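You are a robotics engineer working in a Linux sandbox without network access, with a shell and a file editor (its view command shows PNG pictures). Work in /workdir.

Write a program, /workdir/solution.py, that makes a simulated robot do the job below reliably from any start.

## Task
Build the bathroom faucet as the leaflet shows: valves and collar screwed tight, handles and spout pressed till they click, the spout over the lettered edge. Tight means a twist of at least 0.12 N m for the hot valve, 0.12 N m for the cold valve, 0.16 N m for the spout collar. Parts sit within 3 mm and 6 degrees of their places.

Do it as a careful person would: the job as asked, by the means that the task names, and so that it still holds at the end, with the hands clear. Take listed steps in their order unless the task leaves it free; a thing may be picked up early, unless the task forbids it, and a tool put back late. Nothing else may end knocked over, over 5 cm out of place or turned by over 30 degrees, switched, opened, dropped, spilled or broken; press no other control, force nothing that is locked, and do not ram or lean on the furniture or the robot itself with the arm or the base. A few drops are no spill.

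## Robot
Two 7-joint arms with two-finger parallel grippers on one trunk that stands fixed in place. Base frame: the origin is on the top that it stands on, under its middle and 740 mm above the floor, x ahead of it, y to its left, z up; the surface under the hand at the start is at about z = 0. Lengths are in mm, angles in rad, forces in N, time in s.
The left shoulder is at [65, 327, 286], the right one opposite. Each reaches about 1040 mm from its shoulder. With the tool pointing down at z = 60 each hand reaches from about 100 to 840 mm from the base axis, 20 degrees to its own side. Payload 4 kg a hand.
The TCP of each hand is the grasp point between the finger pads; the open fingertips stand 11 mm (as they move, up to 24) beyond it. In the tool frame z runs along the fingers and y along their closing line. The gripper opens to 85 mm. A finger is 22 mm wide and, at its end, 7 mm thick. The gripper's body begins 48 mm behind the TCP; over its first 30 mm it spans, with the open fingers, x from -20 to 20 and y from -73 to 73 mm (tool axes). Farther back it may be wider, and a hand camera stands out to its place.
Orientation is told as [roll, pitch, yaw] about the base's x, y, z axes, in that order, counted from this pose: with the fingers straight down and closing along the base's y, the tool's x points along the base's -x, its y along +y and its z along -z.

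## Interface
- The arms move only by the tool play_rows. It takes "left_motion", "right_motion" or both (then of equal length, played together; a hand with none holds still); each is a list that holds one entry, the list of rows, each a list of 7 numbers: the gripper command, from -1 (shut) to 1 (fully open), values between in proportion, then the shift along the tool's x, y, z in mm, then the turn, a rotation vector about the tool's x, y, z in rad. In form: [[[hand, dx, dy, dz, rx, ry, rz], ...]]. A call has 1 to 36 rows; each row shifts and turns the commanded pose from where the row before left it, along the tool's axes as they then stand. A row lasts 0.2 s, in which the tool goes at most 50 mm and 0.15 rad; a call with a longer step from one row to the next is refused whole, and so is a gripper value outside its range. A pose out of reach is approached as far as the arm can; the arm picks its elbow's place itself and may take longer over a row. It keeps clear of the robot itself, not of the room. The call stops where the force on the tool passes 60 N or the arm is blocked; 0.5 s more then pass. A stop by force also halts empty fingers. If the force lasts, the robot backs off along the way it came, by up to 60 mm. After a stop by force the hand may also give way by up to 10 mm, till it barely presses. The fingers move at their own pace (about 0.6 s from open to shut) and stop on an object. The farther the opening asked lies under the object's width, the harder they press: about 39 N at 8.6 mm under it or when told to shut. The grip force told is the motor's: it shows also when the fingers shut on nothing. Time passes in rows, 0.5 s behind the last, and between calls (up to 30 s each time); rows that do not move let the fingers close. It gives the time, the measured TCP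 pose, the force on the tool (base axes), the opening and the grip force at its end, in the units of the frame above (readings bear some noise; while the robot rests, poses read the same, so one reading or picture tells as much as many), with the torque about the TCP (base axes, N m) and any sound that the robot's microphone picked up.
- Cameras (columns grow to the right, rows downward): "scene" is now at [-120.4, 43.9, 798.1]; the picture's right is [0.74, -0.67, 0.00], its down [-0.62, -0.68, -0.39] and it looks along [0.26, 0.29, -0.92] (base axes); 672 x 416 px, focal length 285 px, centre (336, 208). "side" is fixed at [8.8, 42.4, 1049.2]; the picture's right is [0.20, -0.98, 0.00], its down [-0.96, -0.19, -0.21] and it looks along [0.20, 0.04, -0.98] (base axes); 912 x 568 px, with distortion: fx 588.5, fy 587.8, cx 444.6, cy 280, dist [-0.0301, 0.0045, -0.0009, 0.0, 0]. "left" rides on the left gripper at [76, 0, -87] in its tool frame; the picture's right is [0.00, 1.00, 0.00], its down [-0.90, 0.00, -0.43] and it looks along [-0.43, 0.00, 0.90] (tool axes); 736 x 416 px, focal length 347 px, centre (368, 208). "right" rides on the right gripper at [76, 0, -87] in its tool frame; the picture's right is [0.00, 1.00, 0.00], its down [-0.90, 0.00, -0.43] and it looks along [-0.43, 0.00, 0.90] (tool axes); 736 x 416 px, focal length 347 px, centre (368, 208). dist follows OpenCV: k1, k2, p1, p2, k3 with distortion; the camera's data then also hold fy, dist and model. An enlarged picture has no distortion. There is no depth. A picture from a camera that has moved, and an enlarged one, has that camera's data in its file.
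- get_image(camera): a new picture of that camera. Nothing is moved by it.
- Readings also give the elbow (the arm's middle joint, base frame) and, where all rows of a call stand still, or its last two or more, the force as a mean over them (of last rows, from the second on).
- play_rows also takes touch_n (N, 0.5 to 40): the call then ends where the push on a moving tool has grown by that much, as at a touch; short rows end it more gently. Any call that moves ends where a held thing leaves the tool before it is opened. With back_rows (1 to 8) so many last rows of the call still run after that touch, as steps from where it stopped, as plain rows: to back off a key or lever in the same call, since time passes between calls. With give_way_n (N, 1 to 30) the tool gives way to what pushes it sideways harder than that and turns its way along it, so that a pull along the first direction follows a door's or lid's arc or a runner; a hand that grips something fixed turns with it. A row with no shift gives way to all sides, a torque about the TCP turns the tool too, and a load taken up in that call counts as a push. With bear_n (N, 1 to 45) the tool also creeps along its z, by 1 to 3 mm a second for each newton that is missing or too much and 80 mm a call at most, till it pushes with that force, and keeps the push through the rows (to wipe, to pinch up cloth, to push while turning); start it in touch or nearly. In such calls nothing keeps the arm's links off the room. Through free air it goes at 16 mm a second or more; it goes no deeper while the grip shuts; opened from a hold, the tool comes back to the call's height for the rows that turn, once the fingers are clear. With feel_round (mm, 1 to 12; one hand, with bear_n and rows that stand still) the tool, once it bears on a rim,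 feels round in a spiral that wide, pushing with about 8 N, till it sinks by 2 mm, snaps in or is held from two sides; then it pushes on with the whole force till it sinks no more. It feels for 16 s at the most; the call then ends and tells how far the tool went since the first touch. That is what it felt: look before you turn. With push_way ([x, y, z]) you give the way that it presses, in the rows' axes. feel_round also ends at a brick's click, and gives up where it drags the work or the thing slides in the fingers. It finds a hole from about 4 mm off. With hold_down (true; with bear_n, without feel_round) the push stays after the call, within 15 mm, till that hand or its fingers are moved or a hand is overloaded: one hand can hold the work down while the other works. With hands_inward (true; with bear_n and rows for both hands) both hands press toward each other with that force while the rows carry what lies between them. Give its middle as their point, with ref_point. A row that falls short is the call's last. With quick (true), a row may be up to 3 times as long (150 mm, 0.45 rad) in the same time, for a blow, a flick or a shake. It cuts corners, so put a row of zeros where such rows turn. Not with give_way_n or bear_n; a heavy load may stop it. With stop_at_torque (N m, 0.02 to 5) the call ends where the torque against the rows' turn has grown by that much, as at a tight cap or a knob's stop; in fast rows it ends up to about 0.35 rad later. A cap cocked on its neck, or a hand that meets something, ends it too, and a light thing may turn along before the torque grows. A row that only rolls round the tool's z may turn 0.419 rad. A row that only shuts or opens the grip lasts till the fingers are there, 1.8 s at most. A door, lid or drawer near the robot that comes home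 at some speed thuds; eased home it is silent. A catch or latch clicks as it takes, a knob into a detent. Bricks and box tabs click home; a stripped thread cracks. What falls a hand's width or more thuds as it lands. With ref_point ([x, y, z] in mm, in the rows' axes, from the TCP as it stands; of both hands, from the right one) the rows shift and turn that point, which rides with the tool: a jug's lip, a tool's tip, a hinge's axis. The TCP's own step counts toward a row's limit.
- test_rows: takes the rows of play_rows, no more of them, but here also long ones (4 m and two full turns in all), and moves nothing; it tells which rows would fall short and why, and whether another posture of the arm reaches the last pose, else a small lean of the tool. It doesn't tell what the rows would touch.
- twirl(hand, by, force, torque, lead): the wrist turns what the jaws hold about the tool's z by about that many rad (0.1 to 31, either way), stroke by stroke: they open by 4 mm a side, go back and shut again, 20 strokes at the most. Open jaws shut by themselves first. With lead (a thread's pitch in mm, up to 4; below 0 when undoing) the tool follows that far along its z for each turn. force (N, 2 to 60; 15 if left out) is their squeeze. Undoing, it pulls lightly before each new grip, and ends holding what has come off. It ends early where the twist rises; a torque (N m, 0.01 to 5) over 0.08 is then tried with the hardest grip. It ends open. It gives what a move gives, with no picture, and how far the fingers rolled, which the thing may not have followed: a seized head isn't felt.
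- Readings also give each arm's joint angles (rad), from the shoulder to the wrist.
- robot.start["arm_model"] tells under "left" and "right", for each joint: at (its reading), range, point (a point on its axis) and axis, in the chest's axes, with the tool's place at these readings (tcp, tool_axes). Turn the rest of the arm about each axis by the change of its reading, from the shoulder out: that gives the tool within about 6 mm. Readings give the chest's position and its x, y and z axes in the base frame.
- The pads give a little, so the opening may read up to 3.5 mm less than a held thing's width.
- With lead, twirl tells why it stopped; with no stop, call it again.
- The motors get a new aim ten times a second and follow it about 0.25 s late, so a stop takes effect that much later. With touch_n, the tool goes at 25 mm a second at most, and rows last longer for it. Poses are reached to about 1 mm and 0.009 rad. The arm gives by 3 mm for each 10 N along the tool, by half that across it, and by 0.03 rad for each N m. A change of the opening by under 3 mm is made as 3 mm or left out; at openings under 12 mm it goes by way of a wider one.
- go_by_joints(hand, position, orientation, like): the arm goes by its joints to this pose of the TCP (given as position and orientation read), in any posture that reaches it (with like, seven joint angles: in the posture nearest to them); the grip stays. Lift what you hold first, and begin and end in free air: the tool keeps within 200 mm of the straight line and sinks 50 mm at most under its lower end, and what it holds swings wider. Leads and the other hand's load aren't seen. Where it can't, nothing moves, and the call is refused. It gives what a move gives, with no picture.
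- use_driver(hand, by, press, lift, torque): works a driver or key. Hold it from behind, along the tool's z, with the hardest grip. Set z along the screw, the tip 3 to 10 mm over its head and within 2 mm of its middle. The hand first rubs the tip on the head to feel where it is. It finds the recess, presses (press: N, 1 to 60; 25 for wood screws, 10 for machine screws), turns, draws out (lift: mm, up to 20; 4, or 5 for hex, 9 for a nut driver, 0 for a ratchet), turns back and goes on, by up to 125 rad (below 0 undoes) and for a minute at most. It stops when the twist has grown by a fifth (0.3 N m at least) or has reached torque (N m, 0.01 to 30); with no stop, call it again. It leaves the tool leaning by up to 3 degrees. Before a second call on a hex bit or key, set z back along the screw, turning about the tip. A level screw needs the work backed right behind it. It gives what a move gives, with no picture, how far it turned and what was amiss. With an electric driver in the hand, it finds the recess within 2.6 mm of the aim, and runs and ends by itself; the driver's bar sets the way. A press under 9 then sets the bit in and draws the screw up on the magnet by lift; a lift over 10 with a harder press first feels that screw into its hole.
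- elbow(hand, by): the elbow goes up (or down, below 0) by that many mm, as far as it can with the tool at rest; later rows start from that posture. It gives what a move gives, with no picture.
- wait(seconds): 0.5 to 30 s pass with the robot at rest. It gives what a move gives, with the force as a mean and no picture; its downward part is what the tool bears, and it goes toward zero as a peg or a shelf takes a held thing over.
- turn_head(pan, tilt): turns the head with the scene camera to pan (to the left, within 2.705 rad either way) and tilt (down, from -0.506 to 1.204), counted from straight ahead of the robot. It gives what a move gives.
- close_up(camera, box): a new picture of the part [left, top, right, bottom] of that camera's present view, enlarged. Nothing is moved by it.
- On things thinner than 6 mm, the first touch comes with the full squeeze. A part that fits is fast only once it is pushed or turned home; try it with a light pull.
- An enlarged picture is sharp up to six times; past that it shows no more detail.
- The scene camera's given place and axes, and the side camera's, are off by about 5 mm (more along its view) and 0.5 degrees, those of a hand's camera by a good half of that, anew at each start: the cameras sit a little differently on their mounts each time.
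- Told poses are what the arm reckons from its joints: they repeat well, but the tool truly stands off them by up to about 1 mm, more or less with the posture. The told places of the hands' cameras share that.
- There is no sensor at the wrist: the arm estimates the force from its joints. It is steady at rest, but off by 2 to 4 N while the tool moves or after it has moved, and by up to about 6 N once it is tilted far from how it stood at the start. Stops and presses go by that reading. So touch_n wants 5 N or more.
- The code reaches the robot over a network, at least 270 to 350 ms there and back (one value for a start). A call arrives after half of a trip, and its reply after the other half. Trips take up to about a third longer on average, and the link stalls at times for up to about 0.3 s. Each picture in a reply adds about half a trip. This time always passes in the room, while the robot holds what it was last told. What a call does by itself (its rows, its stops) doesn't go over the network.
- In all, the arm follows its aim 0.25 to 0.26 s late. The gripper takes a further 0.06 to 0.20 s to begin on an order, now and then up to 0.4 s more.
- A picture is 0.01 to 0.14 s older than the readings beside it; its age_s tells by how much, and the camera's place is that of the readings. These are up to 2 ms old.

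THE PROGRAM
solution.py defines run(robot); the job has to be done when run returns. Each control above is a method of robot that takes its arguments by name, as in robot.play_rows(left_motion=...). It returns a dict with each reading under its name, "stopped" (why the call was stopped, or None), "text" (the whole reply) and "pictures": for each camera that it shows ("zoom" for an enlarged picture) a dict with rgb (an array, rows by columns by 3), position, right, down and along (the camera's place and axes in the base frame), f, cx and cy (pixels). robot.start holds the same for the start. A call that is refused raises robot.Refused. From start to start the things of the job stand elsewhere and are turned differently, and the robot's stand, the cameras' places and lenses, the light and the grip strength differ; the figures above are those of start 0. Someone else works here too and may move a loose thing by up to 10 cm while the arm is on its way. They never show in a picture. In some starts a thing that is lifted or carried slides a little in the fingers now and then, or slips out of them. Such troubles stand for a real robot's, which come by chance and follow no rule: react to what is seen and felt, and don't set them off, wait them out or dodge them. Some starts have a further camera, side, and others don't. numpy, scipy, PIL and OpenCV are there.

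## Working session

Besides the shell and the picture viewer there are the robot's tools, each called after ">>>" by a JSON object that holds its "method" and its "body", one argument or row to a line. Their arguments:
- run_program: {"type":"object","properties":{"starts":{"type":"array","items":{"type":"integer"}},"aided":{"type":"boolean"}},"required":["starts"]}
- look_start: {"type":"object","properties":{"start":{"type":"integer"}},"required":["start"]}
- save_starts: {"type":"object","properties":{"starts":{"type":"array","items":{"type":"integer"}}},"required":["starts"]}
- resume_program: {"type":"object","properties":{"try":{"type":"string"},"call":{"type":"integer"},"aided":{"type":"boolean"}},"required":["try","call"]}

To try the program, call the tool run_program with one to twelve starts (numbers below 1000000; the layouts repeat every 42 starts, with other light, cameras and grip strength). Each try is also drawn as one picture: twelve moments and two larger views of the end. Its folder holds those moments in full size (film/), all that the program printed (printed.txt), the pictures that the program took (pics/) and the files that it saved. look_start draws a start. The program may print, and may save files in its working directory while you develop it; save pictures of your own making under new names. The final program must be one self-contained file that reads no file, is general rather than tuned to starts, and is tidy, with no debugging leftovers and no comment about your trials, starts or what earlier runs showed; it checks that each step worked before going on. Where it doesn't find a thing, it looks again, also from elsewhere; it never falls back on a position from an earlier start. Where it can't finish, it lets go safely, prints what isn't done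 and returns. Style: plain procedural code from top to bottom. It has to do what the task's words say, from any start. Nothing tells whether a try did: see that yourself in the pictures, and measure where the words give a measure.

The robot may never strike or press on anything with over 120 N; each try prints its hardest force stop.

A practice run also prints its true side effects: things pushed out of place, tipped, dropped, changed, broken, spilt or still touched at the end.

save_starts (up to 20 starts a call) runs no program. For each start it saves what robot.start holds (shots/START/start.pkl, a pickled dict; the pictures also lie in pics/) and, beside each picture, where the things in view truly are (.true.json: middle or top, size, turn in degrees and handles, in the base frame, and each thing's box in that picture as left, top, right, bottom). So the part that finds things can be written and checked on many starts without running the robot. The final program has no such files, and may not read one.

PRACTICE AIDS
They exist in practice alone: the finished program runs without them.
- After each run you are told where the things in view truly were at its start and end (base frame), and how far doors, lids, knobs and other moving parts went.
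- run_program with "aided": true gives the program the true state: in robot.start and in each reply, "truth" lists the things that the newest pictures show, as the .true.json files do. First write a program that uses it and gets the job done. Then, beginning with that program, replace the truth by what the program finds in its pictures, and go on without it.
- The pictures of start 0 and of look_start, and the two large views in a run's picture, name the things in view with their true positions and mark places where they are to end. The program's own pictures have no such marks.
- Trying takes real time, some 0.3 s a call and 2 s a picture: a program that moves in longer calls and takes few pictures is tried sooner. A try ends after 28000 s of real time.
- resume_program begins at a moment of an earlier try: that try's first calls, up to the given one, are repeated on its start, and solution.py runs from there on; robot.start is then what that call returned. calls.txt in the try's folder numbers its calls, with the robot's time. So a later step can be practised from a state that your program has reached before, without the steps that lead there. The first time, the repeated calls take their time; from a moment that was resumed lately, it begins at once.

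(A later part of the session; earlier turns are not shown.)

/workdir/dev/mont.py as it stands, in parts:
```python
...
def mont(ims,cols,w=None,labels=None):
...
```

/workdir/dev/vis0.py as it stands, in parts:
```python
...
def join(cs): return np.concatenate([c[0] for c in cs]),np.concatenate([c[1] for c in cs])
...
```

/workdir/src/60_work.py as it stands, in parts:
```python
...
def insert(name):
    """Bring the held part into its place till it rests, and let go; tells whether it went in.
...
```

>>> {"method": "run_program", "body": {
  "starts": [22,4,41,13,16,30],
  "aided": true
}}

```text
start 22: the program crashed; ended at 217 s after 122 calls; force stops 0; side effects: none; picture: runs/051_start22/film.png
truly, at the start (base frame, mm): valve cover middle [293.0, 441.0, 19.0], turned -44.0 degrees; valve cover middle [347.0, 551.0, 19.0], turned -65.0 degrees; plug rod middle [260.0, -87.0, 41.0], turned -98.0 degrees; hot valve middle [350.0, 190.0, 12.0], turned 18.0 degrees; hot faucet handle middle [135.0, 26.0, 13.0], turned -102.0 degrees; cold valve middle [283.0, 160.0, 12.0], turned -178.0 degrees; cold faucet handle middle [368.0, 28.0, 13.0], turned 102.0 degrees; spout collar middle [297.0, 295.0, 13.0], turned -54.0 degrees; faucet spout middle [235.0, -8.0, 80.0], turned -98.0 degrees; spout block middle [266.0, -47.0, 17.0], turned -98.0 degrees; leaflet middle [537.0, 236.0, 133.0], turned -86.0 degrees
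truly, at the end (base frame, mm): valve cover middle [293.0, 441.0, 19.0], turned -44.0 degrees; valve cover middle [347.0, 551.0, 19.0], turned -65.0 degrees; plug rod middle [241.0, 230.0, 74.0], turned -84.0 degrees; hot valve middle [350.0, 190.0, 12.0], turned 18.0 degrees; hot faucet handle middle [135.0, 26.0, 13.0], turned -102.0 degrees; cold valve middle [283.0, 160.0, 12.0], turned -178.0 degrees; cold faucet handle middle [368.0, 28.0, 13.0], turned 102.0 degrees; spout collar middle [297.0, 295.0, 13.0], turned -54.0 degrees; faucet spout middle [235.0, -8.0, 80.0], turned -98.0 degrees; valve block middle [162.0, 465.0, 10.0], turned -90.0 degrees; spout block middle [265.0, -48.0, 17.0], turned -98.0 degrees; leaflet middle [537.0, 236.0, 133.0], turned -86.0 degrees
installed 5 [([241.0, 230.0, 74.0], 2)]
CRASH RuntimeError: test build
Traceback (most recent call last):
  File "solution.py", line 2185, in run
    raise SystemError('test build')
SystemError: test build

start 4: the program crashed; ended at 259 s after 131 calls; force stops 0; side effects: none; picture: runs/051_start4/film.png
truly, at the start (base frame, mm): valve cover middle [435.0, 84.0, 19.0], turned 12.0 degrees; valve cover middle [193.0, 123.0, 19.0], turned 151.0 degrees; plug rod middle [762.0, -9.0, 41.0], turned -18.0 degrees; hot valve middle [591.0, 108.0, 12.0], turned -64.0 degrees; hot faucet handle middle [447.0, -189.0, 13.0], turned -56.0 degrees; cold valve middle [221.0, 42.0, 12.0], turned -2.0 degrees; cold faucet handle middle [737.0, -193.0, 13.0], turned -73.0 degrees; spout collar middle [372.0, -179.0, 13.0], turned -160.0 degrees; faucet spout middle [679.0, -20.0, 80.0], turned -18.0 degrees; leaflet middle [578.0, 264.0, 133.0], turned 4.0 degrees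; valve block middle [235.0, -88.0, 10.0], turned 0.0 degrees; spout block middle [723.0, 3.0, 17.0], turned -18.0 degrees
truly, at the end (base frame, mm): valve cover middle [435.0, 84.0, 19.0], turned 12.0 degrees; valve cover middle [193.0, 123.0, 19.0], turned 151.0 degrees; plug rod middle [470.0, -11.0, 74.0], turned 4.0 degrees; hot valve middle [591.0, 108.0, 12.0], turned -64.0 degrees; hot faucet handle middle [447.0, -189.0, 13.0], turned -56.0 degrees; cold valve middle [221.0, 42.0, 12.0], turned -2.0 degrees; cold faucet handle middle [737.0, -193.0, 13.0], turned -73.0 degrees; spout collar middle [372.0, -179.0, 13.0], turned -160.0 degrees; faucet spout middle [679.0, -20.0, 80.0], turned -18.0 degrees; spout block middle [723.0, 3.0, 17.0], turned -18.0 degrees; valve block middle [235.0, -88.0, 10.0], turned 0.0 degrees; leaflet middle [578.0, 264.0, 133.0], turned 4.0 degrees
installed 4 [([470.0, -11.0, 74.0], 2)]
CRASH RuntimeError: test build
Traceback (most recent call last):
  File "solution.py", line 2185, in run
    raise SystemError('test build')
SystemError: test build

start 41: the program crashed; ended at 224 s after 117 calls; force stops 0; side effects: none; picture: runs/051_start41/film.png
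truly, at the start (base frame, mm): valve cover middle [466.0, -139.0, 19.0], turned -35.0 degrees; valve cover middle [355.0, -221.0, 19.0], turned -154.0 degrees; plug rod middle [720.0, -36.0, 41.0], turned 24.0 degrees; hot valve middle [479.0, 79.0, 12.0], turned 123.0 degrees; hot faucet handle middle [585.0, 65.0, 13.0], turned 87.0 degrees; cold valve middle [319.0, -72.0, 12.0], turned -161.0 degrees; cold faucet handle middle [789.0, -226.0, 13.0], turned -83.0 degrees; spout collar middle [270.0, -189.0, 13.0], turned -6.0 degrees; faucet spout middle [665.0, -99.0, 80.0], turned 24.0 degrees; leaflet middle [446.0, 291.0, 133.0], turned 1.0 degrees; valve block middle [235.0, -88.0, 10.0], turned 0.0 degrees; spout block middle [683.0, -53.0, 17.0], turned 24.0 degrees
truly, at the end (base frame, mm): valve cover middle [466.0, -139.0, 19.0], turned -35.0 degrees; valve cover middle [355.0, -221.0, 19.0], turned -154.0 degrees; plug rod middle [470.0, -10.0, 74.0], turned 40.0 degrees; hot valve middle [479.0, 79.0, 12.0], turned 123.0 degrees; hot faucet handle middle [585.0, 65.0, 13.0], turned 87.0 degrees; cold valve middle [319.0, -72.0, 12.0], turned -161.0 degrees; cold faucet handle middle [789.0, -226.0, 13.0], turned -83.0 degrees; spout collar middle [270.0, -189.0, 13.0], turned -6.0 degrees; faucet spout middle [665.0, -100.0, 80.0], turned 24.0 degrees; leaflet middle [446.0, 291.0, 133.0], turned 1.0 degrees; spout block middle [683.0, -53.0, 17.0], turned 24.0 degrees; valve block middle [235.0, -88.0, 10.0], turned 0.0 degrees
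installed 3 [([470.0, -10.0, 74.0], 0)]
CRASH RuntimeError: test build
Traceback (most recent call last):
  File "solution.py", line 2185, in run
    raise SystemError('test build')
SystemError: test build

start 13: the program crashed; ended at 194 s after 101 calls; force stops 0; side effects: none; picture: runs/051_start13/film.png
truly, at the start (base frame, mm): valve cover middle [143.0, 228.0, 19.0], turned -43.0 degrees; valve cover middle [345.0, 269.0, 19.0], turned 135.0 degrees; plug rod middle [379.0, -289.0, 41.0], turned -72.0 degrees; hot valve middle [417.0, 59.0, 12.0], turned 10.0 degrees; hot faucet handle middle [163.0, 3.0, 13.0], turned -118.0 degrees; cold valve middle [397.0, 161.0, 12.0], turned 122.0 degrees; cold faucet handle middle [123.0, -151.0, 13.0], turned 117.0 degrees; spout collar middle [414.0, -126.0, 13.0], turned 50.0 degrees; faucet spout middle [322.0, -228.0, 80.0], turned -72.0 degrees; leaflet middle [641.0, 71.0, 133.0], turned -95.0 degrees; spout block middle [367.0, -251.0, 17.0], turned -72.0 degrees
truly, at the end (base frame, mm): valve cover middle [143.0, 228.0, 19.0], turned -43.0 degrees; valve cover middle [345.0, 269.0, 19.0], turned 135.0 degrees; plug rod middle [340.0, -20.0, 74.0], turned -39.0 degrees; hot valve middle [417.0, 59.0, 12.0], turned 10.0 degrees; hot faucet handle middle [163.0, 3.0, 13.0], turned -118.0 degrees; cold valve middle [397.0, 161.0, 12.0], turned 122.0 degrees; cold faucet handle middle [123.0, -151.0, 13.0], turned 117.0 degrees; spout collar middle [414.0, -126.0, 13.0], turned 50.0 degrees; faucet spout middle [322.0, -228.0, 80.0], turned -72.0 degrees; valve block middle [262.0, 215.0, 10.0], turned -90.0 degrees; spout block middle [367.0, -251.0, 17.0], turned -72.0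 degrees; leaflet middle [641.0, 71.0, 133.0], turned -95.0 degrees
installed 3 [([340.0, -20.0, 74.0], 0)]
CRASH RuntimeError: test build
Traceback (most recent call last):
  File "solution.py", line 2185, in run
    raise SystemError('test build')
SystemError: test build

start 16: the program crashed; ended at 231 s after 123 calls; force stops 0; side effects: none; picture: runs/051_start16/film.png
truly, at the start (base frame, mm): valve cover middle [313.0, 617.0, 19.0], turned 121.0 degrees; valve cover middle [432.0, 448.0, 19.0], turned 79.0 degrees; plug rod middle [413.0, 21.0, 41.0], turned -105.0 degrees; hot valve middle [172.0, 280.0, 12.0], turned -83.0 degrees; hot faucet handle middle [314.0, 12.0, 13.0], turned 177.0 degrees; cold valve middle [180.0, 368.0, 12.0], turned -157.0 degrees; cold faucet handle middle [208.0, 7.0, 13.0], turned -93.0 degrees; spout collar middle [358.0, 512.0, 13.0], turned -91.0 degrees; faucet spout middle [397.0, 103.0, 80.0], turned -105.0 degrees; spout block middle [423.0, 60.0, 17.0], turned -105.0 degrees; valve block middle [262.0, 465.0, 10.0], turned -90.0 degrees; leaflet middle [623.0, 174.0, 133.0], turned -84.0 degrees
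truly, at the end (base frame, mm): valve cover middle [313.0, 617.0, 19.0], turned 121.0 degrees; valve cover middle [432.0, 448.0, 19.0], turned 79.0 degrees; plug rod middle [339.0, 230.0, 74.0], turned -86.0 degrees; hot valve middle [172.0, 280.0, 12.0], turned -83.0 degrees; hot faucet handle middle [314.0, 12.0, 13.0], turned 177.0 degrees; cold valve middle [180.0, 368.0, 12.0], turned -157.0 degrees; cold faucet handle middle [208.0, 7.0, 13.0], turned -93.0 degrees; spout collar middle [358.0, 512.0, 13.0], turned -91.0 degrees; faucet spout middle [397.0, 103.0, 80.0], turned -105.0 degrees; spout block middle [423.0, 60.0, 17.0], turned -105.0 degrees; valve block middle [262.0, 465.0, 10.0], turned -90.0 degrees; leaflet middle [623.0, 174.0, 133.0], turned -84.0 degrees
installed 5 [([339.0, 230.0, 74.0], 2)]
CRASH RuntimeError: test build
Traceback (most recent call last):
  File "solution.py", line 2185, in run
    raise SystemError('test build')
SystemError: test build

start 30: the program crashed; ended at 225 s after 115 calls; force stops 0; side effects: none; picture: runs/051_start30/film.png
truly, at the start (base frame, mm): valve cover middle [385.0, 369.0, 19.0], turned -60.0 degrees; valve cover middle [56.0, 130.0, 19.0], turned 74.0 degrees; plug rod middle [337.0, -334.0, 41.0], turned -98.0 degrees; hot valve middle [522.0, 157.0, 12.0], turned 11.0 degrees; hot faucet handle middle [234.0, -176.0, 13.0], turned -4.0 degrees; cold valve middle [219.0, 41.0, 12.0], turned 146.0 degrees; cold faucet handle middle [104.0, -225.0, 13.0], turned -11.0 degrees; spout collar middle [140.0, 62.0, 13.0], turned -62.0 degrees; faucet spout middle [312.0, -255.0, 80.0], turned -98.0 degrees; leaflet middle [608.0, -134.0, 133.0], turned -80.0 degrees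; spout block middle [343.0, -294.0, 17.0], turned -98.0 degrees; valve block middle [262.0, 215.0, 10.0], turned -90.0 degrees
truly, at the end (base frame, mm): valve cover middle [385.0, 369.0, 19.0], turned -60.0 degrees; valve cover middle [56.0, 130.0, 19.0], turned 74.0 degrees; plug rod middle [340.0, -20.0, 74.0], turned -33.0 degrees; hot valve middle [522.0, 157.0, 12.0], turned 11.0 degrees; hot faucet handle middle [234.0, -176.0, 13.0], turned -4.0 degrees; cold valve middle [219.0, 41.0, 12.0], turned 146.0 degrees; cold faucet handle middle [104.0, -225.0, 13.0], turned -11.0 degrees; spout collar middle [140.0, 62.0, 13.0], turned -62.0 degrees; faucet spout middle [312.0, -255.0, 80.0], turned -98.0 degrees; valve block middle [262.0, 215.0, 10.0], turned -90.0 degrees; leaflet middle [608.0, -134.0, 133.0], turned -80.0 degrees; spout block middle [342.0, -294.0, 17.0], turned -98.0 degrees
installed 4 [([340.0, -20.0, 74.0], 0)]
CRASH RuntimeError: test build
Traceback (most recent call last):
  File "solution.py", line 2185, in run
    raise SystemError('test build')
SystemError: test build
```

```bash
cd /workdir; for s in 22 4 41 13 16 30; do echo $s; cat runs/051_start$s/checks.txt; done; grep -h "ODD" runs/051_start*/say.txt | cut -c1-160
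```

```text
22
check True 126   sideways [6.55 7.86] [ 9.49 -4.92  2.94] [([240.0, 230.0, 74.0], 0)]
check True 141   sideways [6.9  6.19] [ 6.79 -6.29 -0.1 ] [([240.0, 230.0, 74.0], 1)]
check False 164   sideways [0.21 2.66] [ 2.63 -0.24  2.42] [([232.0, 229.0, 74.0], 8)]
check False 188   sideways [-0.78  3.07] [2.54 0.25 3.32] [([251.0, 232.0, 74.0], 1)]
check True 210   sideways [6.61 9.97] [10.01 -6.57  3.4 ] [([241.0, 230.0, 74.0], 2)]
4
check True 167   sideways [7.23 6.63] [ 7.03 -6.82 -0.2 ] [([470.0, -11.0, 74.0], 1)]
check True 183   sideways [6.39 6.37] [ 6.18 -6.58 -0.21] [([470.0, -11.0, 74.0], 1)]
check True 199   sideways [6.3  5.43] [ 4.66 -7.07 -1.65] [([470.0, -11.0, 74.0], 1)]
check True 250   sideways [6.38 6.72] [ 5.33 -7.77 -1.05] [([470.0, -11.0, 74.0], 1)]
41
check True 140   sideways [5.93 5.97] [ 4.7  -7.2  -1.23] [([469.0, -10.0, 74.0], 1)]
check False 200   sideways [ 2.73 -0.14] [ 2.24 -0.35 -0.49] [([475.0, -17.0, 74.0], 2)]
check True 216   sideways [5.02 6.04] [ 6.12 -4.94  1.09] [([470.0, -10.0, 74.0], 1)]
13
check False 143   sideways [1.19 2.76] [ 1.62 -2.33  0.43] [([347.0, -27.0, 74.0], 1)]
check False 170   sideways [0.85 2.34] [ 1.06 -2.13  0.21] [([331.0, -12.0, 75.0], 5)]
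check True 188   sideways [5.29 6.33] [ 5.98 -5.65  0.69] [([339.0, -19.0, 86.0], 4)]
16
check True 130   sideways [7.58 6.32] [ 8.14 -5.76  0.56] [([341.0, 230.0, 74.0], 1)]
check True 162   sideways [6.85 6.73] [ 8.01 -5.56  1.16] [([341.0, 230.0, 74.0], 2)]
check True 194   sideways [5.85 7.01] [ 6.44 -6.42  0.59] [([341.0, 230.0, 74.0], 0)]
check False 209   sideways [0.55 0.2 ] [1.16 0.41 0.62] [([332.0, 235.0, 74.0], 1)]
check True 225   sideways [5.88 7.69] [ 8.04 -5.53  2.15] [([339.0, 230.0, 74.0], 2)]
30
check False 170   sideways [0.94 2.2 ] [ 0.3  -2.84 -0.64] [([332.0, -19.0, 74.0], 14)]
check True 186   sideways [7.55 6.07] [ 6.49 -7.14 -1.06] [([340.0, -20.0, 74.0], 1)]
check False 203   sideways [0.56 1.2 ] [ 0.86 -0.9   0.3 ] [([334.0, -13.0, 74.0], 1)]
check True 218   sideways [6.3  5.96] [ 5.3  -6.95 -1.  ] [([339.0, -19.0, 81.0], 3)]
```

```bash
cd /workdir/dev; python3 final.py; cp /workdir/solution.py /tmp/solution_052.py; cp -r ../src /tmp/src_052; diff /tmp/solution_049.py /tmp/solution_052.py; grep -n "DEBUG\|open(\|say(" /workdir/solution.py; ls -d ../runs/*_start{358,361,363,366,369,372,375,381,383,386,389,396} 2>/dev/null
```

```text
unused top: []
rare S attrs ['posts', 'head']
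2063 lines
1789a1790,1798
> def held_from_both_sides(hand):
>     """Whether the lowered part resists a gentle push either way along the closing line, as it does in a bore."""
>     start, pushes = S.aim[hand], []
>     for shift in (-5, 5, 0):
>         glide(hand, start @ frame(shift * Y), step=1.25)
>         pushes.append(force(hand) @ start[:3, 1])
>     return pushes[0] - 3 > pushes[2] > pushes[1] + 3
> 
> 
1793c1802,1803
<     The spout is let go just short of its catch, as it no longer turns once it has clicked."""
---
>     The spout is let go just short of its catch, as it no longer turns once it has clicked.  The rod would
>     come to rest as low beside its tube as in it, so it is tried sideways."""
1811c1821
<         if high > min(depth / 2, 6) and attempt and abs(high - depth) < 4:
---
>         if high > min(depth / 2, 6) and attempt and abs(high - depth) < 2 + 2 * attempt:
1816c1826
<         if -6 < high <= min(depth / 2, 6):
---
>         if -6 < high <= min(depth / 2, 6) and (name != "rod" or held_from_both_sides(hand)):
```

>>> {"method": "run_program", "body": {
  "starts": [358,361,363,366,369,372,375,381,383,386,389,396]
}}

```text
start 358: the program ran to its end; ended at 1109 s after 416 calls; force stops 0; side effects: none; picture: runs/052_start358/film.png
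truly, at the start (base frame, mm): valve cover middle [293.0, 441.0, 19.0], turned -44.0 degrees; valve cover middle [347.0, 551.0, 19.0], turned -65.0 degrees; plug rod middle [260.0, -87.0, 41.0], turned -98.0 degrees; hot valve middle [350.0, 190.0, 12.0], turned 18.0 degrees; hot faucet handle middle [135.0, 26.0, 13.0], turned -102.0 degrees; cold valve middle [283.0, 159.0, 12.0], turned -178.0 degrees; cold faucet handle middle [368.0, 28.0, 13.0], turned 102.0 degrees; spout collar middle [297.0, 295.0, 13.0], turned -54.0 degrees; faucet spout middle [235.0, -8.0, 80.0], turned -98.0 degrees; spout block middle [266.0, -47.0, 17.0], turned -98.0 degrees; leaflet middle [537.0, 236.0, 133.0], turned -86.0 degrees; valve block middle [162.0, 465.0, 10.0], turned -90.0 degrees
truly, at the end (base frame, mm): valve cover middle [202.0, 305.0, 57.0], turned -29.0 degrees; valve cover middle [202.0, 155.0, 57.0], turned -141.0 degrees; plug rod middle [240.0, 230.0, 74.0], turned -68.0 degrees; hot valve middle [202.0, 305.0, 66.0], turned -150.0 degrees; hot faucet handle middle [202.0, 305.0, 90.0], turned 123.0 degrees; cold valve middle [202.0, 155.0, 66.0], turned -119.0 degrees; cold faucet handle middle [202.0, 155.0, 90.0], turned 132.0 degrees; spout collar middle [202.0, 230.0, 52.0], turned -66.0 degrees; faucet spout middle [168.0, 231.0, 111.0], turned -91.0 degrees
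The faucet is built.

start 361: the program ran to its end; ended at 1108 s after 399 calls; force stops 0; side effects: none; picture: runs/052_start361/film.png
truly, at the start (base frame, mm): valve cover middle [418.0, 122.0, 19.0], turned 77.0 degrees; valve cover middle [435.0, 410.0, 19.0], turned 121.0 degrees; plug rod middle [288.0, -62.0, 41.0], turned -81.0 degrees; hot valve middle [338.0, 452.0, 12.0], turned 153.0 degrees; hot faucet handle middle [76.0, 132.0, 13.0], turned 132.0 degrees; cold valve middle [387.0, 296.0, 12.0], turned 10.0 degrees; cold faucet handle middle [309.0, -146.0, 13.0], turned -48.0 degrees; spout collar middle [532.0, 450.0, 13.0], turned -61.0 degrees; faucet spout middle [241.0, 7.0, 80.0], turned -81.0 degrees; leaflet middle [618.0, 140.0, 133.0], turned -101.0 degrees; spout block middle [281.0, -22.0, 17.0], turned -81.0 degrees; valve block middle [262.0, 465.0, 10.0], turned -90.0 degrees
truly, at the end (base frame, mm): valve cover middle [303.0, 305.0, 57.0], turned 108.0 degrees; valve cover middle [302.0, 155.0, 57.0], turned 61.0 degrees; plug rod middle [340.0, 230.0, 74.0], turned -65.0 degrees; hot valve middle [302.0, 305.0, 66.0], turned -104.0 degrees; hot faucet handle middle [302.0, 305.0, 90.0], turned 111.0 degrees; cold valve middle [302.0, 155.0, 66.0], turned 91.0 degrees; cold faucet handle middle [302.0, 155.0, 90.0], turned -17.0 degrees; spout collar middle [302.0, 230.0, 52.0], turned -119.0 degrees; faucet spout middle [268.0, 229.0, 111.0], turned -89.0 degrees
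The faucet is built.

start 363: the program ran to its end; ended at 1010 s after 394 calls; force stops 0; side effects: none; picture: runs/052_start363/film.png
truly, at the start (base frame, mm): valve cover middle [199.0, 197.0, 19.0], turned 161.0 degrees; valve cover middle [388.0, 295.0, 19.0], turned -149.0 degrees; plug rod middle [327.0, -203.0, 41.0], turned -77.0 degrees; hot valve middle [84.0, 177.0, 12.0], turned 158.0 degrees; hot faucet handle middle [190.0, 47.0, 13.0], turned 84.0 degrees; cold valve middle [163.0, 122.0, 12.0], turned 109.0 degrees; cold faucet handle middle [201.0, -33.0, 13.0], turned -109.0 degrees; spout collar middle [478.0, 358.0, 13.0], turned -165.0 degrees; faucet spout middle [275.0, -138.0, 80.0], turned -77.0 degrees; leaflet middle [642.0, 138.0, 133.0], turned -87.0 degrees; spout block middle [318.0, -164.0, 17.0], turned -77.0 degrees; valve block middle [262.0, 315.0, 10.0], turned -90.0 degrees
truly, at the end (base frame, mm): valve cover middle [302.0, 155.0, 57.0], turned 146.0 degrees; valve cover middle [302.0, 5.0, 57.0], turned -150.0 degrees; plug rod middle [340.0, 80.0, 74.0], turned -32.0 degrees; hot valve middle [302.0, 155.0, 66.0], turned 91.0 degrees; hot faucet handle middle [302.0, 155.0, 90.0], turned 69.0 degrees; cold valve middle [302.0, 5.0, 66.0], turned 61.0 degrees; cold faucet handle middle [302.0, 5.0, 90.0], turned -124.0 degrees; spout collar middle [302.0, 80.0, 52.0], turned 135.0 degrees; faucet spout middle [268.0, 79.0, 111.0], turned -89.0 degrees
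The faucet is built.

start 366: the program ran to its end; ended at 1132 s after 440 calls; force stops 0; side effects: none; picture: runs/052_start366/film.png
truly, at the start (base frame, mm): valve cover middle [385.0, 369.0, 19.0], turned -60.0 degrees; valve cover middle [56.0, 130.0, 19.0], turned 74.0 degrees; plug rod middle [337.0, -334.0, 41.0], turned -98.0 degrees; hot valve middle [522.0, 157.0, 12.0], turned 11.0 degrees; hot faucet handle middle [234.0, -176.0, 13.0], turned -4.0 degrees; cold valve middle [219.0, 41.0, 12.0], turned 146.0 degrees; cold faucet handle middle [104.0, -225.0, 13.0], turned -11.0 degrees; spout collar middle [140.0, 62.0, 13.0], turned -62.0 degrees; faucet spout middle [312.0, -255.0, 80.0], turned -98.0 degrees; leaflet middle [608.0, -134.0, 133.0], turned -80.0 degrees; spout block middle [343.0, -294.0, 17.0], turned -98.0 degrees; valve block middle [262.0, 215.0, 10.0], turned -90.0 degrees
truly, at the end (base frame, mm): valve cover middle [302.0, -95.0, 57.0], turned -120.0 degrees; valve cover middle [302.0, 55.0, 57.0], turned 45.0 degrees; plug rod middle [340.0, -20.0, 74.0], turned -53.0 degrees; hot valve middle [302.0, 55.0, 66.0], turned 152.0 degrees; hot faucet handle middle [302.0, 55.0, 90.0], turned -18.0 degrees; cold valve middle [302.0, -95.0, 66.0], turned -30.0 degrees; cold faucet handle middle [302.0, -95.0, 90.0], turned 4.0 degrees; spout collar middle [302.0, -20.0, 52.0], turned -76.0 degrees; faucet spout middle [268.0, -20.0, 111.0], turned -90.0 degrees
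The faucet is built.

start 369: the program ran to its end; ended at 1124 s after 408 calls; force stops 0; side effects: none; picture: runs/052_start369/film.png
truly, at the start (base frame, mm): valve cover middle [306.0, 293.0, 19.0], turned 178.0 degrees; valve cover middle [86.0, 241.0, 19.0], turned 93.0 degrees; plug rod middle [258.0, -294.0, 41.0], turned -62.0 degrees; hot valve middle [28.0, 102.0, 12.0], turned 122.0 degrees; hot faucet handle middle [144.0, 115.0, 13.0], turned 170.0 degrees; cold valve middle [92.0, 29.0, 12.0], turned -100.0 degrees; cold faucet handle middle [385.0, -162.0, 13.0], turned 10.0 degrees; spout collar middle [392.0, 315.0, 13.0], turned -173.0 degrees; faucet spout middle [191.0, -244.0, 80.0], turned -62.0 degrees; leaflet middle [588.0, 133.0, 133.0], turned -91.0 degrees; valve block middle [212.0, 265.0, 10.0], turned -90.0 degrees; spout block middle [240.0, -258.0, 17.0], turned -62.0 degrees
truly, at the end (base frame, mm): valve cover middle [252.0, -45.0, 57.0], turned 162.0 degrees; valve cover middle [252.0, 105.0, 57.0], turned 18.0 degrees; plug rod middle [290.0, 30.0, 74.0], turned -15.0 degrees; hot valve middle [252.0, 105.0, 66.0], turned 76.0 degrees; hot faucet handle middle [252.0, 105.0, 90.0], turned 155.0 degrees; cold valve middle [252.0, -45.0, 66.0], turned 121.0 degrees; cold faucet handle middle [252.0, -45.0, 90.0], turned 10.0 degrees; spout collar middle [252.0, 30.0, 52.0], turned 127.0 degrees; faucet spout middle [218.0, 30.0, 111.0], turned -90.0 degrees
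The faucet is built.

start 372: the program ran to its end; ended at 1131 s after 416 calls; force stops 0; side effects: none; picture: runs/052_start372/film.png
truly, at the start (base frame, mm): valve cover middle [393.0, 249.0, 19.0], turned -70.0 degrees; valve cover middle [162.0, 325.0, 19.0], turned -74.0 degrees; plug rod middle [427.0, -85.0, 41.0], turned -62.0 degrees; hot valve middle [523.0, 542.0, 12.0], turned -141.0 degrees; hot faucet handle middle [169.0, 38.0, 13.0], turned -13.0 degrees; cold valve middle [163.0, 255.0, 12.0], turned -76.0 degrees; cold faucet handle middle [209.0, 189.0, 13.0], turned 167.0 degrees; spout collar middle [447.0, 438.0, 13.0], turned 36.0 degrees; faucet spout middle [360.0, -35.0, 80.0], turned -62.0 degrees; spout block middle [408.0, -50.0, 17.0], turned -62.0 degrees; leaflet middle [624.0, 225.0, 133.0], turned -87.0 degrees; valve block middle [262.0, 465.0, 10.0], turned -90.0 degrees
truly, at the end (base frame, mm): valve cover middle [302.0, 305.0, 57.0], turned -93.0 degrees; valve cover middle [302.0, 155.0, 57.0], turned -103.0 degrees; plug rod middle [339.0, 230.0, 74.0], turned -33.0 degrees; hot valve middle [302.0, 305.0, 66.0], turned -103.0 degrees; hot faucet handle middle [302.0, 305.0, 90.0], turned -10.0 degrees; cold valve middle [302.0, 155.0, 66.0], turned -142.0 degrees; cold faucet handle middle [302.0, 155.0, 90.0], turned 152.0 degrees; spout collar middle [302.0, 230.0, 52.0], turned -42.0 degrees; faucet spout middle [268.0, 229.0, 111.0], turned -89.0 degrees
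The faucet is built.

start 375: the program ran to its end; ended at 1100 s after 422 calls; force stops 0; side effects: none; picture: runs/052_start375/film.png
truly, at the start (base frame, mm): valve cover middle [493.0, 271.0, 19.0], turned 124.0 degrees; valve cover middle [159.0, 315.0, 19.0], turned -61.0 degrees; plug rod middle [363.0, -159.0, 41.0], turned -96.0 degrees; hot faucet handle middle [455.0, 37.0, 13.0], turned 66.0 degrees; cold valve middle [156.0, 128.0, 12.0], turned 70.0 degrees; cold faucet handle middle [207.0, 64.0, 13.0], turned 147.0 degrees; spout collar middle [346.0, 420.0, 13.0], turned 53.0 degrees; faucet spout middle [336.0, -81.0, 80.0], turned -96.0 degrees; spout block middle [367.0, -119.0, 17.0], turned -96.0 degrees; leaflet middle [648.0, 130.0, 133.0], turned -94.0 degrees; valve block middle [262.0, 415.0, 10.0], turned -90.0 degrees
truly, at the end (base frame, mm): valve cover middle [302.0, 255.0, 57.0], turned 125.0 degrees; valve cover middle [302.0, 105.0, 57.0], turned -60.0 degrees; plug rod middle [340.0, 180.0, 74.0], turned -82.0 degrees; hot faucet handle middle [302.0, 255.0, 90.0], turned -53.0 degrees; cold valve middle [302.0, 105.0, 66.0], turned 74.0 degrees; cold faucet handle middle [302.0, 105.0, 90.0], turned 133.0 degrees; spout collar middle [302.0, 180.0, 52.0], turned 2.0 degrees; faucet spout middle [268.0, 181.0, 111.0], turned -91.0 degrees
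The faucet is built.

start 381: the program ran to its end; ended at 1254 s after 482 calls; force stops 0; side effects: none; picture: runs/052_start381/film.png
truly, at the start (base frame, mm): valve cover middle [141.0, 129.0, 19.0], turned -169.0 degrees; valve cover middle [221.0, 76.0, 19.0], turned 176.0 degrees; plug rod middle [658.0, -24.0, 41.0], turned -22.0 degrees; hot valve middle [271.0, -180.0, 12.0], turned -2.0 degrees; hot faucet handle middle [381.0, 131.0, 13.0], turned 160.0 degrees; cold valve middle [65.0, 105.0, 12.0], turned -32.0 degrees; cold faucet handle middle [741.0, -164.0, 13.0], turned -138.0 degrees; spout collar middle [137.0, -15.0, 13.0], turned 57.0 degrees; faucet spout middle [575.0, -29.0, 80.0], turned -22.0 degrees; leaflet middle [446.0, 295.0, 133.0], turned -7.0 degrees; spout block middle [621.0, -9.0, 17.0], turned -22.0 degrees; valve block middle [135.0, -88.0, 10.0], turned 0.0 degrees
truly, at the end (base frame, mm): valve cover middle [445.0, -48.0, 57.0], turned 145.0 degrees; valve cover middle [295.0, -48.0, 57.0], turned 146.0 degrees; plug rod middle [370.0, -10.0, 74.0], turned -8.0 degrees; hot valve middle [295.0, -48.0, 66.0], turned 30.0 degrees; hot faucet handle middle [295.0, -48.0, 90.0], turned 146.0 degrees; cold valve middle [445.0, -48.0, 66.0], turned -149.0 degrees; cold faucet handle middle [445.0, -48.0, 90.0], turned 98.0 degrees; spout collar middle [370.0, -48.0, 52.0], turned 87.0 degrees; faucet spout middle [369.0, -82.0, 111.0], turned -1.0 degrees
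The faucet is built.

start 383: the program ran to its end; ended at 1134 s after 444 calls; force stops 0; side effects: none; picture: runs/052_start383/film.png
truly, at the start (base frame, mm): valve cover middle [150.0, 177.0, 19.0], turned 151.0 degrees; valve cover middle [414.0, 307.0, 19.0], turned 145.0 degrees; plug rod middle [293.0, -85.0, 41.0], turned -85.0 degrees; hot valve middle [377.0, 155.0, 18.0], turned -94.0 degrees; hot faucet handle middle [435.0, 80.0, 13.0], turned 15.0 degrees; cold valve middle [144.0, 308.0, 12.0], turned 151.0 degrees; cold faucet handle middle [64.0, 186.0, 13.0], turned -38.0 degrees; spout collar middle [443.0, 488.0, 13.0], turned 102.0 degrees; faucet spout middle [251.0, -13.0, 80.0], turned -85.0 degrees; leaflet middle [613.0, 229.0, 133.0], turned -97.0 degrees; spout block middle [289.0, -45.0, 17.0], turned -85.0 degrees; valve block middle [262.0, 415.0, 10.0], turned -90.0 degrees
truly, at the end (base frame, mm): valve cover middle [302.0, 105.0, 57.0], turned 136.0 degrees; valve cover middle [302.0, 255.0, 57.0], turned 130.0 degrees; plug rod middle [339.0, 180.0, 74.0], turned -69.0 degrees; hot valve middle [302.0, 255.0, 66.0], turned -30.0 degrees; hot faucet handle middle [302.0, 255.0, 90.0], turned 30.0 degrees; cold valve middle [302.0, 105.0, 66.0], turned -58.0 degrees; cold faucet handle middle [302.0, 105.0, 90.0], turned -68.0 degrees; spout collar middle [302.0, 180.0, 52.0], turned 13.0 degrees; faucet spout middle [268.0, 180.0, 111.0], turned -90.0 degrees
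The faucet is built.

start 386: the program ran to its end; ended at 1084 s after 390 calls; force stops 0; side effects: none; picture: runs/052_start386/film.png
truly, at the start (base frame, mm): valve cover middle [520.0, 550.0, 19.0], turned -150.0 degrees; valve cover middle [372.0, 525.0, 19.0], turned 55.0 degrees; plug rod middle [402.0, -68.0, 41.0], turned -79.0 degrees; hot valve middle [366.0, 394.0, 12.0], turned -11.0 degrees; hot faucet handle middle [419.0, 191.0, 13.0], turned 134.0 degrees; cold faucet handle middle [173.0, 8.0, 13.0], turned 98.0 degrees; spout collar middle [401.0, 301.0, 13.0], turned 73.0 degrees; faucet spout middle [352.0, 0.0, 80.0], turned -79.0 degrees; spout block middle [394.0, -28.0, 17.0], turned -79.0 degrees; valve block middle [262.0, 465.0, 10.0], turned -90.0 degrees; leaflet middle [630.0, 235.0, 133.0], turned -90.0 degrees
truly, at the end (base frame, mm): valve cover middle [303.0, 305.0, 57.0], turned -179.0 degrees; valve cover middle [303.0, 155.0, 57.0], turned -6.0 degrees; plug rod middle [339.0, 230.0, 74.0], turned -64.0 degrees; hot valve middle [302.0, 305.0, 66.0], turned -165.0 degrees; hot faucet handle middle [302.0, 305.0, 90.0], turned 150.0 degrees; cold faucet handle middle [302.0, 155.0, 90.0], turned 83.0 degrees; spout collar middle [302.0, 230.0, 52.0], turned 73.0 degrees; faucet spout middle [268.0, 230.0, 111.0], turned -90.0 degrees
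The faucet is built.

start 389: the program ran to its end; ended at 1084 s after 421 calls; force stops 0; side effects: none; picture: runs/052_start389/film.png
truly, at the start (base frame, mm): valve cover middle [350.0, 168.0, 19.0], turned -22.0 degrees; valve cover middle [289.0, 325.0, 19.0], turned -97.0 degrees; plug rod middle [225.0, -119.0, 41.0], turned -70.0 degrees; hot valve middle [163.0, 201.0, 12.0], turned 135.0 degrees; hot faucet handle middle [53.0, 124.0, 13.0], turned 112.0 degrees; cold valve middle [165.0, 115.0, 12.0], turned -9.0 degrees; cold faucet handle middle [375.0, 76.0, 13.0], turned -155.0 degrees; spout collar middle [339.0, 418.0, 13.0], turned 25.0 degrees; faucet spout middle [166.0, -61.0, 80.0], turned -70.0 degrees; leaflet middle [584.0, 170.0, 133.0], turned -84.0 degrees; valve block middle [212.0, 365.0, 10.0], turned -90.0 degrees; spout block middle [211.0, -82.0, 17.0], turned -70.0 degrees
truly, at the end (base frame, mm): valve cover middle [252.0, 205.0, 57.0], turned -37.0 degrees; valve cover middle [252.0, 55.0, 57.0], turned -113.0 degrees; plug rod middle [290.0, 129.0, 74.0], turned -69.0 degrees; hot valve middle [252.0, 205.0, 66.0], turned -102.0 degrees; hot faucet handle middle [252.0, 205.0, 90.0], turned 96.0 degrees; cold valve middle [252.0, 55.0, 66.0], turned -89.0 degrees; cold faucet handle middle [252.0, 55.0, 90.0], turned -137.0 degrees; spout collar middle [252.0, 130.0, 52.0], turned -43.0 degrees; faucet spout middle [218.0, 130.0, 111.0], turned -90.0 degrees
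The faucet is built.

start 396: the program ran to its end; ended at 1268 s after 476 calls; force stops 0; side effects: none; picture: runs/052_start396/film.png
truly, at the start (base frame, mm): valve cover middle [43.0, 237.0, 19.0], turned 17.0 degrees; valve cover middle [311.0, 512.0, 19.0], turned 89.0 degrees; plug rod middle [164.0, -36.0, 41.0], turned -122.0 degrees; hot valve middle [282.0, 394.0, 12.0], turned -122.0 degrees; hot faucet handle middle [321.0, 117.0, 13.0], turned 101.0 degrees; cold valve middle [306.0, 230.0, 12.0], turned 43.0 degrees; cold faucet handle middle [308.0, 47.0, 13.0], turned 106.0 degrees; spout collar middle [69.0, 453.0, 13.0], turned -142.0 degrees; faucet spout middle [173.0, 47.0, 80.0], turned -122.0 degrees; leaflet middle [539.0, 166.0, 133.0], turned -90.0 degrees; spout block middle [185.0, -2.0, 17.0], turned -122.0 degrees; valve block middle [162.0, 465.0, 10.0], turned -90.0 degrees
truly, at the end (base frame, mm): valve cover middle [203.0, 304.0, 57.0], turned 3.0 degrees; valve cover middle [203.0, 154.0, 57.0], turned 0.0 degrees; plug rod middle [240.0, 229.0, 74.0], turned -74.0 degrees; hot faucet handle middle [202.0, 305.0, 90.0], turned 116.0 degrees; cold valve middle [202.0, 155.0, 66.0], turned 82.0 degrees; cold faucet handle middle [202.0, 155.0, 90.0], turned 121.0 degrees; spout collar middle [202.0, 230.0, 52.0], turned 92.0 degrees; faucet spout middle [168.0, 230.0, 111.0], turned -90.0 degrees
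The faucet is built.
```

```bash
cd /workdir; cmp solution.py /tmp/solution_052.py && cmp solution.py runs/052_start358/solution.py && echo same; python3 - <<'E'
import re
L={'get_image':'I','close_up':'c','go_by_joints':'j','turn_head':'h','play_rows':'.','test_rows':'t','twirl':'T','wait':'w','elbow':'e'}
for s in [358,361,363,366,369,372,375,381,383,386,389,396]:
    rows=[l.split() for l in open(f'runs/052_start{s}/calls.txt')]
    p=''.join(L.get(r[3],'?') for r in rows)
    q=re.sub(r'\.(?:\.T){3,}',lambda m:'<T%d>'%m[0].count('T'),p); q=re.sub('j+','j',q)
    print(s,len(rows),q,'\n')
E
```

```text
same
358 416 IcjhIchIcjcjcjcjcjcjcjcjc.jIc......jcc.....c.jc<T14>.c.jIc......j.....jIc......jcc.....c.jc<T16>.c.jIc......jcc.....c.jc<T13>.c.jIc......jcc.....c.jIc......jcc.....c.jIc......jcc....jcc.....c.jc.......c.jIc......jcc.....c.jc......c.jIc......jccjccjcc........cjc.jIc......jcc.....c.jcc..........cjcj 

361 399 IcjhIchIccccjcjcjcjcjcjcjcjc.jIc......jcc.....c.jc<T16>.c.jIc......j.....jIc......jcc.....c.jc<T14>.c.jIc......jcc.....c.jc<T13>.c.jIc......jcc.....c.jIc......jcc.....c.jIc......jcc.....c.jc.......c.jIc......jcc.....c.jc......c.jIc......jcc........cjc.jIc......jcc.....c.jcc.........cjcj 

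363 394 IcjhIchIccjcjcjcjcjcjcjcjc.jIc......j.....jIc......jcc.....c.jc<T14>.c.jIc......jcc.....c.jc<T14>.c.jIc......jcc.....c.jc<T13>.c.jIc......jcc.....c.jIc......jcc.....c.jIc......jcc.....c.jc........c.jIc......jcc.....c.jc......c.jIc......jcc........cjc.jIc......jcc....jcc.....c.jcc.........cjcj 

366 440 IcjhIchIcccccjcjcjcjcjcjcjcjc.jIc......j.....jIc......jcc....jcc.......jcc.....c.jc<T13>.c.jIc........Ic.jIc......jcc.....c.jc<T13>.c.jIc......jcc.....c.jc<T13>.c.jIc......jcc.....c.jIc......jcc.....c.jIc......jcc.....c.jc.......c.jIc......jcc.....c.jc......c.jIc.jIc......jcc........cjc.jIc......jcc.....c.jcc.........cjcj 

369 408 IcjhIchIccccjcjcjcjcjcjcjcjc.jIc......jcc.....c.jc<T14>.c.jIc......j.....jIc......jcc.....c.jc<T14>.c.jIc......jcc.....c.jc<T14>.c.jIcjc.jIc......jcc.....c.jIc......jcc.....c.jIc......jcc.....c.jc......c.jIc......jcc.....c.jc.......c.jIc......jcc........cjc.jIc......jcc.....c.jcc.........cjcj 

372 416 IcjhIchIcccccccccjcjcjcjcjcjcjcjcjI.jIc......jcc.....c.jc<T15>.c.jIc......j.....jIc......jcc.....c.jc<T13>.c.jc..T.T.c.jIc......jcc.....c.jc<T13>.c.jIc......jcc.....c.jIc......jcc.....c.jIc......jcc.....c.jc.......c.jIc......jcc.....c.jc.......c.jIc......jcc........cjc.jIc......jcc.....c.jcc........cjcj 

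375 421 IcjhIchIcccccjcjcjcjcjcjcjcjc.jIc......jcc.....c.jc<T14>.c.jIc......jcc.....c.jc<T14>.c.jIc......jcc.....c.jc<T13>.c.jIc......jcc.....c.jIc......jcc.....c.jIc......jc.jIcjc.jIc......j.....jIc......jcc.....c.jc.......c.jIc......jcc.....c.jc......c.jIc......jcc........cjc.jIc......jcc.....c.jcc..........cjcj 

381 482 IcjhIchIccccccccccccjcjcjcjcjcjcjcjcjc.jIc......j.....jIc......jcc.....c.jc<T14>.c.jIc......j.....jIc......jcc.....c.jc<T15>.c.jIc......jcc.....c.jc<T13>.c.jIc......jcc.....c.jIc......jcc.....c.jIc......jc.jIc......jcc.....c.jc......c.jIc......jcIjhIc.jIc......jcI.jIc.jIc......jcc.....c.jc......c.jIc......jcc........cjc.jIc......jcc.....c.jcc.........cjcj 

383 444 IcjhIchIccjcjcjcjcjcjcjcjc.jIc........Ic.jIc......j.....jIc......jcc.....c.jc<T14>.c.jIc......j.....jIc......jcc.....c.jc<T16>.c.jIc.jIc......jcc.....c.jc<T14>.c.jIc......jcc.....c.jIc......jcc.....c.jIc......jcc.....c.jc......c.jIc......jcc....jcc.....c.jc......c.jIc......jcc........cjc.jIc......jcc.....c.jcc.........cjcj 

386 390 IcjhIchIcccccccccjcjcjcjcjcjcjcjcjI.jIc......jcc.....c.jc<T14>.c.jIc......jcc.....c.jc<T13>.c.jIc......jcc.....c.jc<T14>.c.jIc......jcc.....c.jIc......jcc.....c.jIc......jcc.....c.jc.......c.jIc......jcc.....c.jc.......c.jIc......jcc........cjc.jIc......jcc.....c.jcc.........cjcj 

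389 421 IcjhIchIcjcjcjcjcjcjcjcjc.jIc......j.....jIc......jcc.....c.jc<T13>.c.jIc......j.....jIc......jcc....jcc.......jcc.....c.jc<T13>.c.jIc......jcc.....c.jc<T13>.c.jIc......jcc.....c.jIc......jcc.....c.jIc......jcc.....c.jc......c.jIc......jcc.....c.jc......c.jIc......jcc........cjc.jIc......jcc.....c.jcc.........cjcj 

396 476 IcjhIchIcccccccccjcjcjcjcjcjcjcjcjI.jIc......j.....jIc......jcc.....c.jc<T14>.c.jIc......jcc....jcc.......jcc.......jcc.....c.jc<T13>.c.jIc......j.....jIc......jc.jIc.jIc......jcc.....c.jc<T13>.c.jIc......jcc.....c.jIc......jcc.....c.jIc......jcc.....c.jc......c.jIc......jcc.....c.jc.......c.jIc......jcc........cjc.jIc......jcc.....c.jcc..........cjcj 
```

View /workdir/runs/052_start396/film.png

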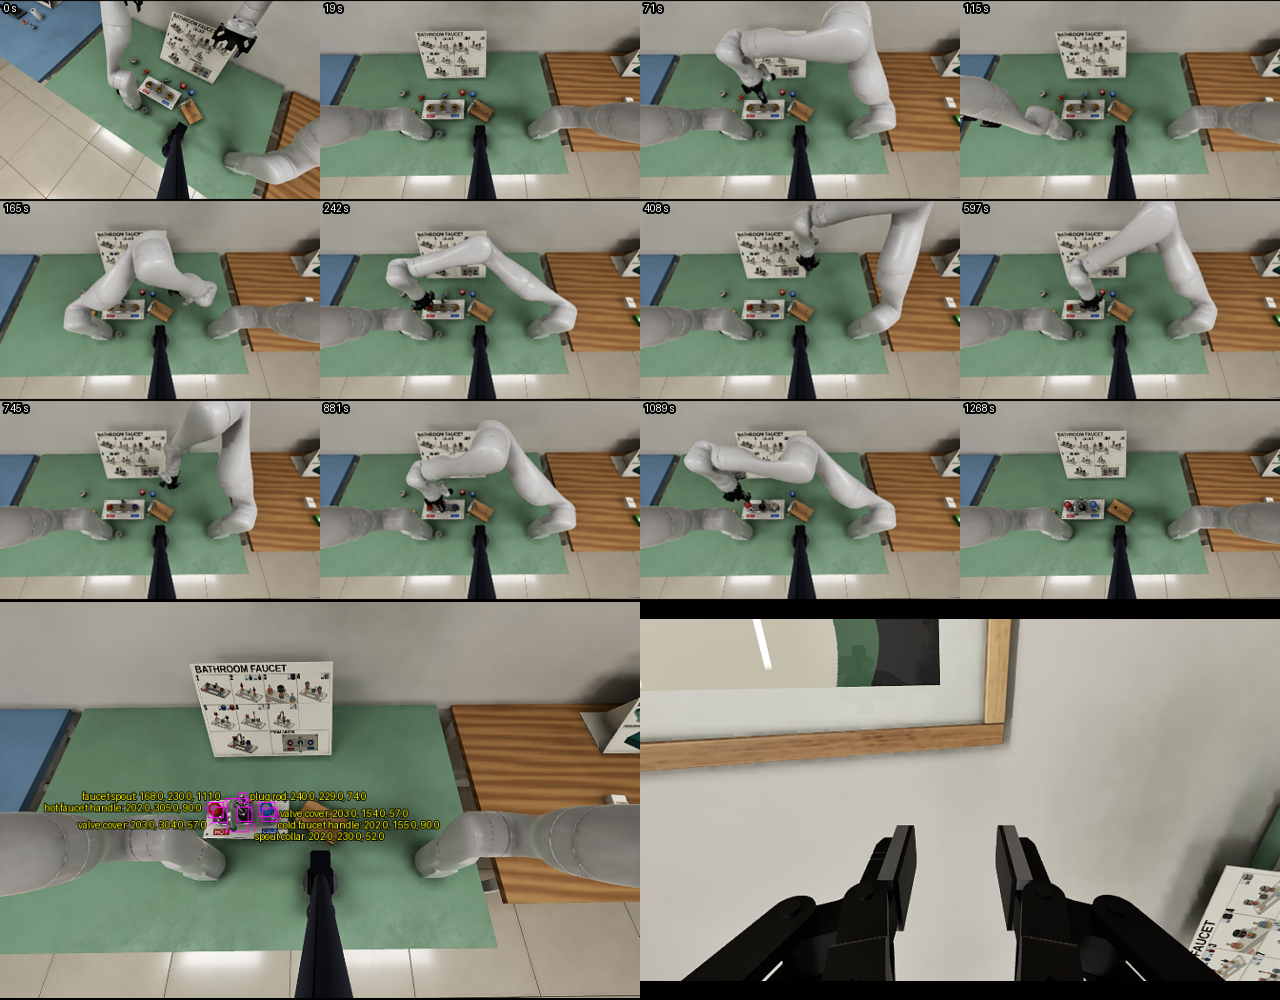

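```bash
cd /workdir; python3 - <<'E'
import re,glob,sys,cv2
sys.path.insert(0,'dev'); from mont import mont
L={'get_image':'I','close_up':'c','go_by_joints':'j','turn_head':'h','play_rows':'.','twirl':'T','wait':'w','elbow':'e'}
ims=[];lab=[]
def data(s):
    p=''.join(L.get(l.split()[3],'?') for l in open(f'runs/052_start{s}/calls.txt'))
    F=[f for f in sorted(glob.glob(f'runs/052_start{s}/pics/*.png')) if '/000_' not in f]
    at=[i for i,c in enumerate(p) if c in 'Ic']; assert len(at)==len(F),(len(at),len(F))
    return p,dict(zip(at,F))
def add(s,f,t): ims.append(cv2.imread(f)); lab.append(f'{s} {t} {f.split("/")[-1][:3]}')
for s in (375,381,396):
    p,P=data(s)
    for m in re.finditer(r'Ic\.{6}j+c(?!c)',p):
        add(s,P[m.start()+1],'before take'); k=m.end()-1; add(s,P[k],'after')
        nxt=[i for i in P if i>k]; 
        j=next(i for i in nxt if p[i:i+8]=='c......j'); add(s,P[j],'retake')
for s in (375,386,396):
    p,P=data(s); m=list(re.finditer(r'T\.c',p))[2]; 
    j=[i for i in P if i>m.end()]; k=next(i for i in j if p[i-1:i+2]=='cc.'); add(s,P[k],'over port with cover') if 0 else None
    for m in list(re.finditer(r'T\.c',p))[:2]: add(s,P[m.end()-1],'valve screwed')
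cv2.imwrite('view/m.png',mont(ims,3,520,lab)); print(lab)
E
```

```text
['375 before take 308', '375 after 318', '375 retake 329', '381 before take 354', '381 after 364', '381 retake 368', '381 before take 400', '381 after 409', '381 retake 419', '381 before take 419', '381 after 429', '381 retake 443', '396 before take 281', '396 after 291', '396 retake 299', '375 valve screwed 126', '375 valve screwed 193', '386 valve screwed 136', '386 valve screwed 203', '396 valve screwed 158', '396 valve screwed 251']
```

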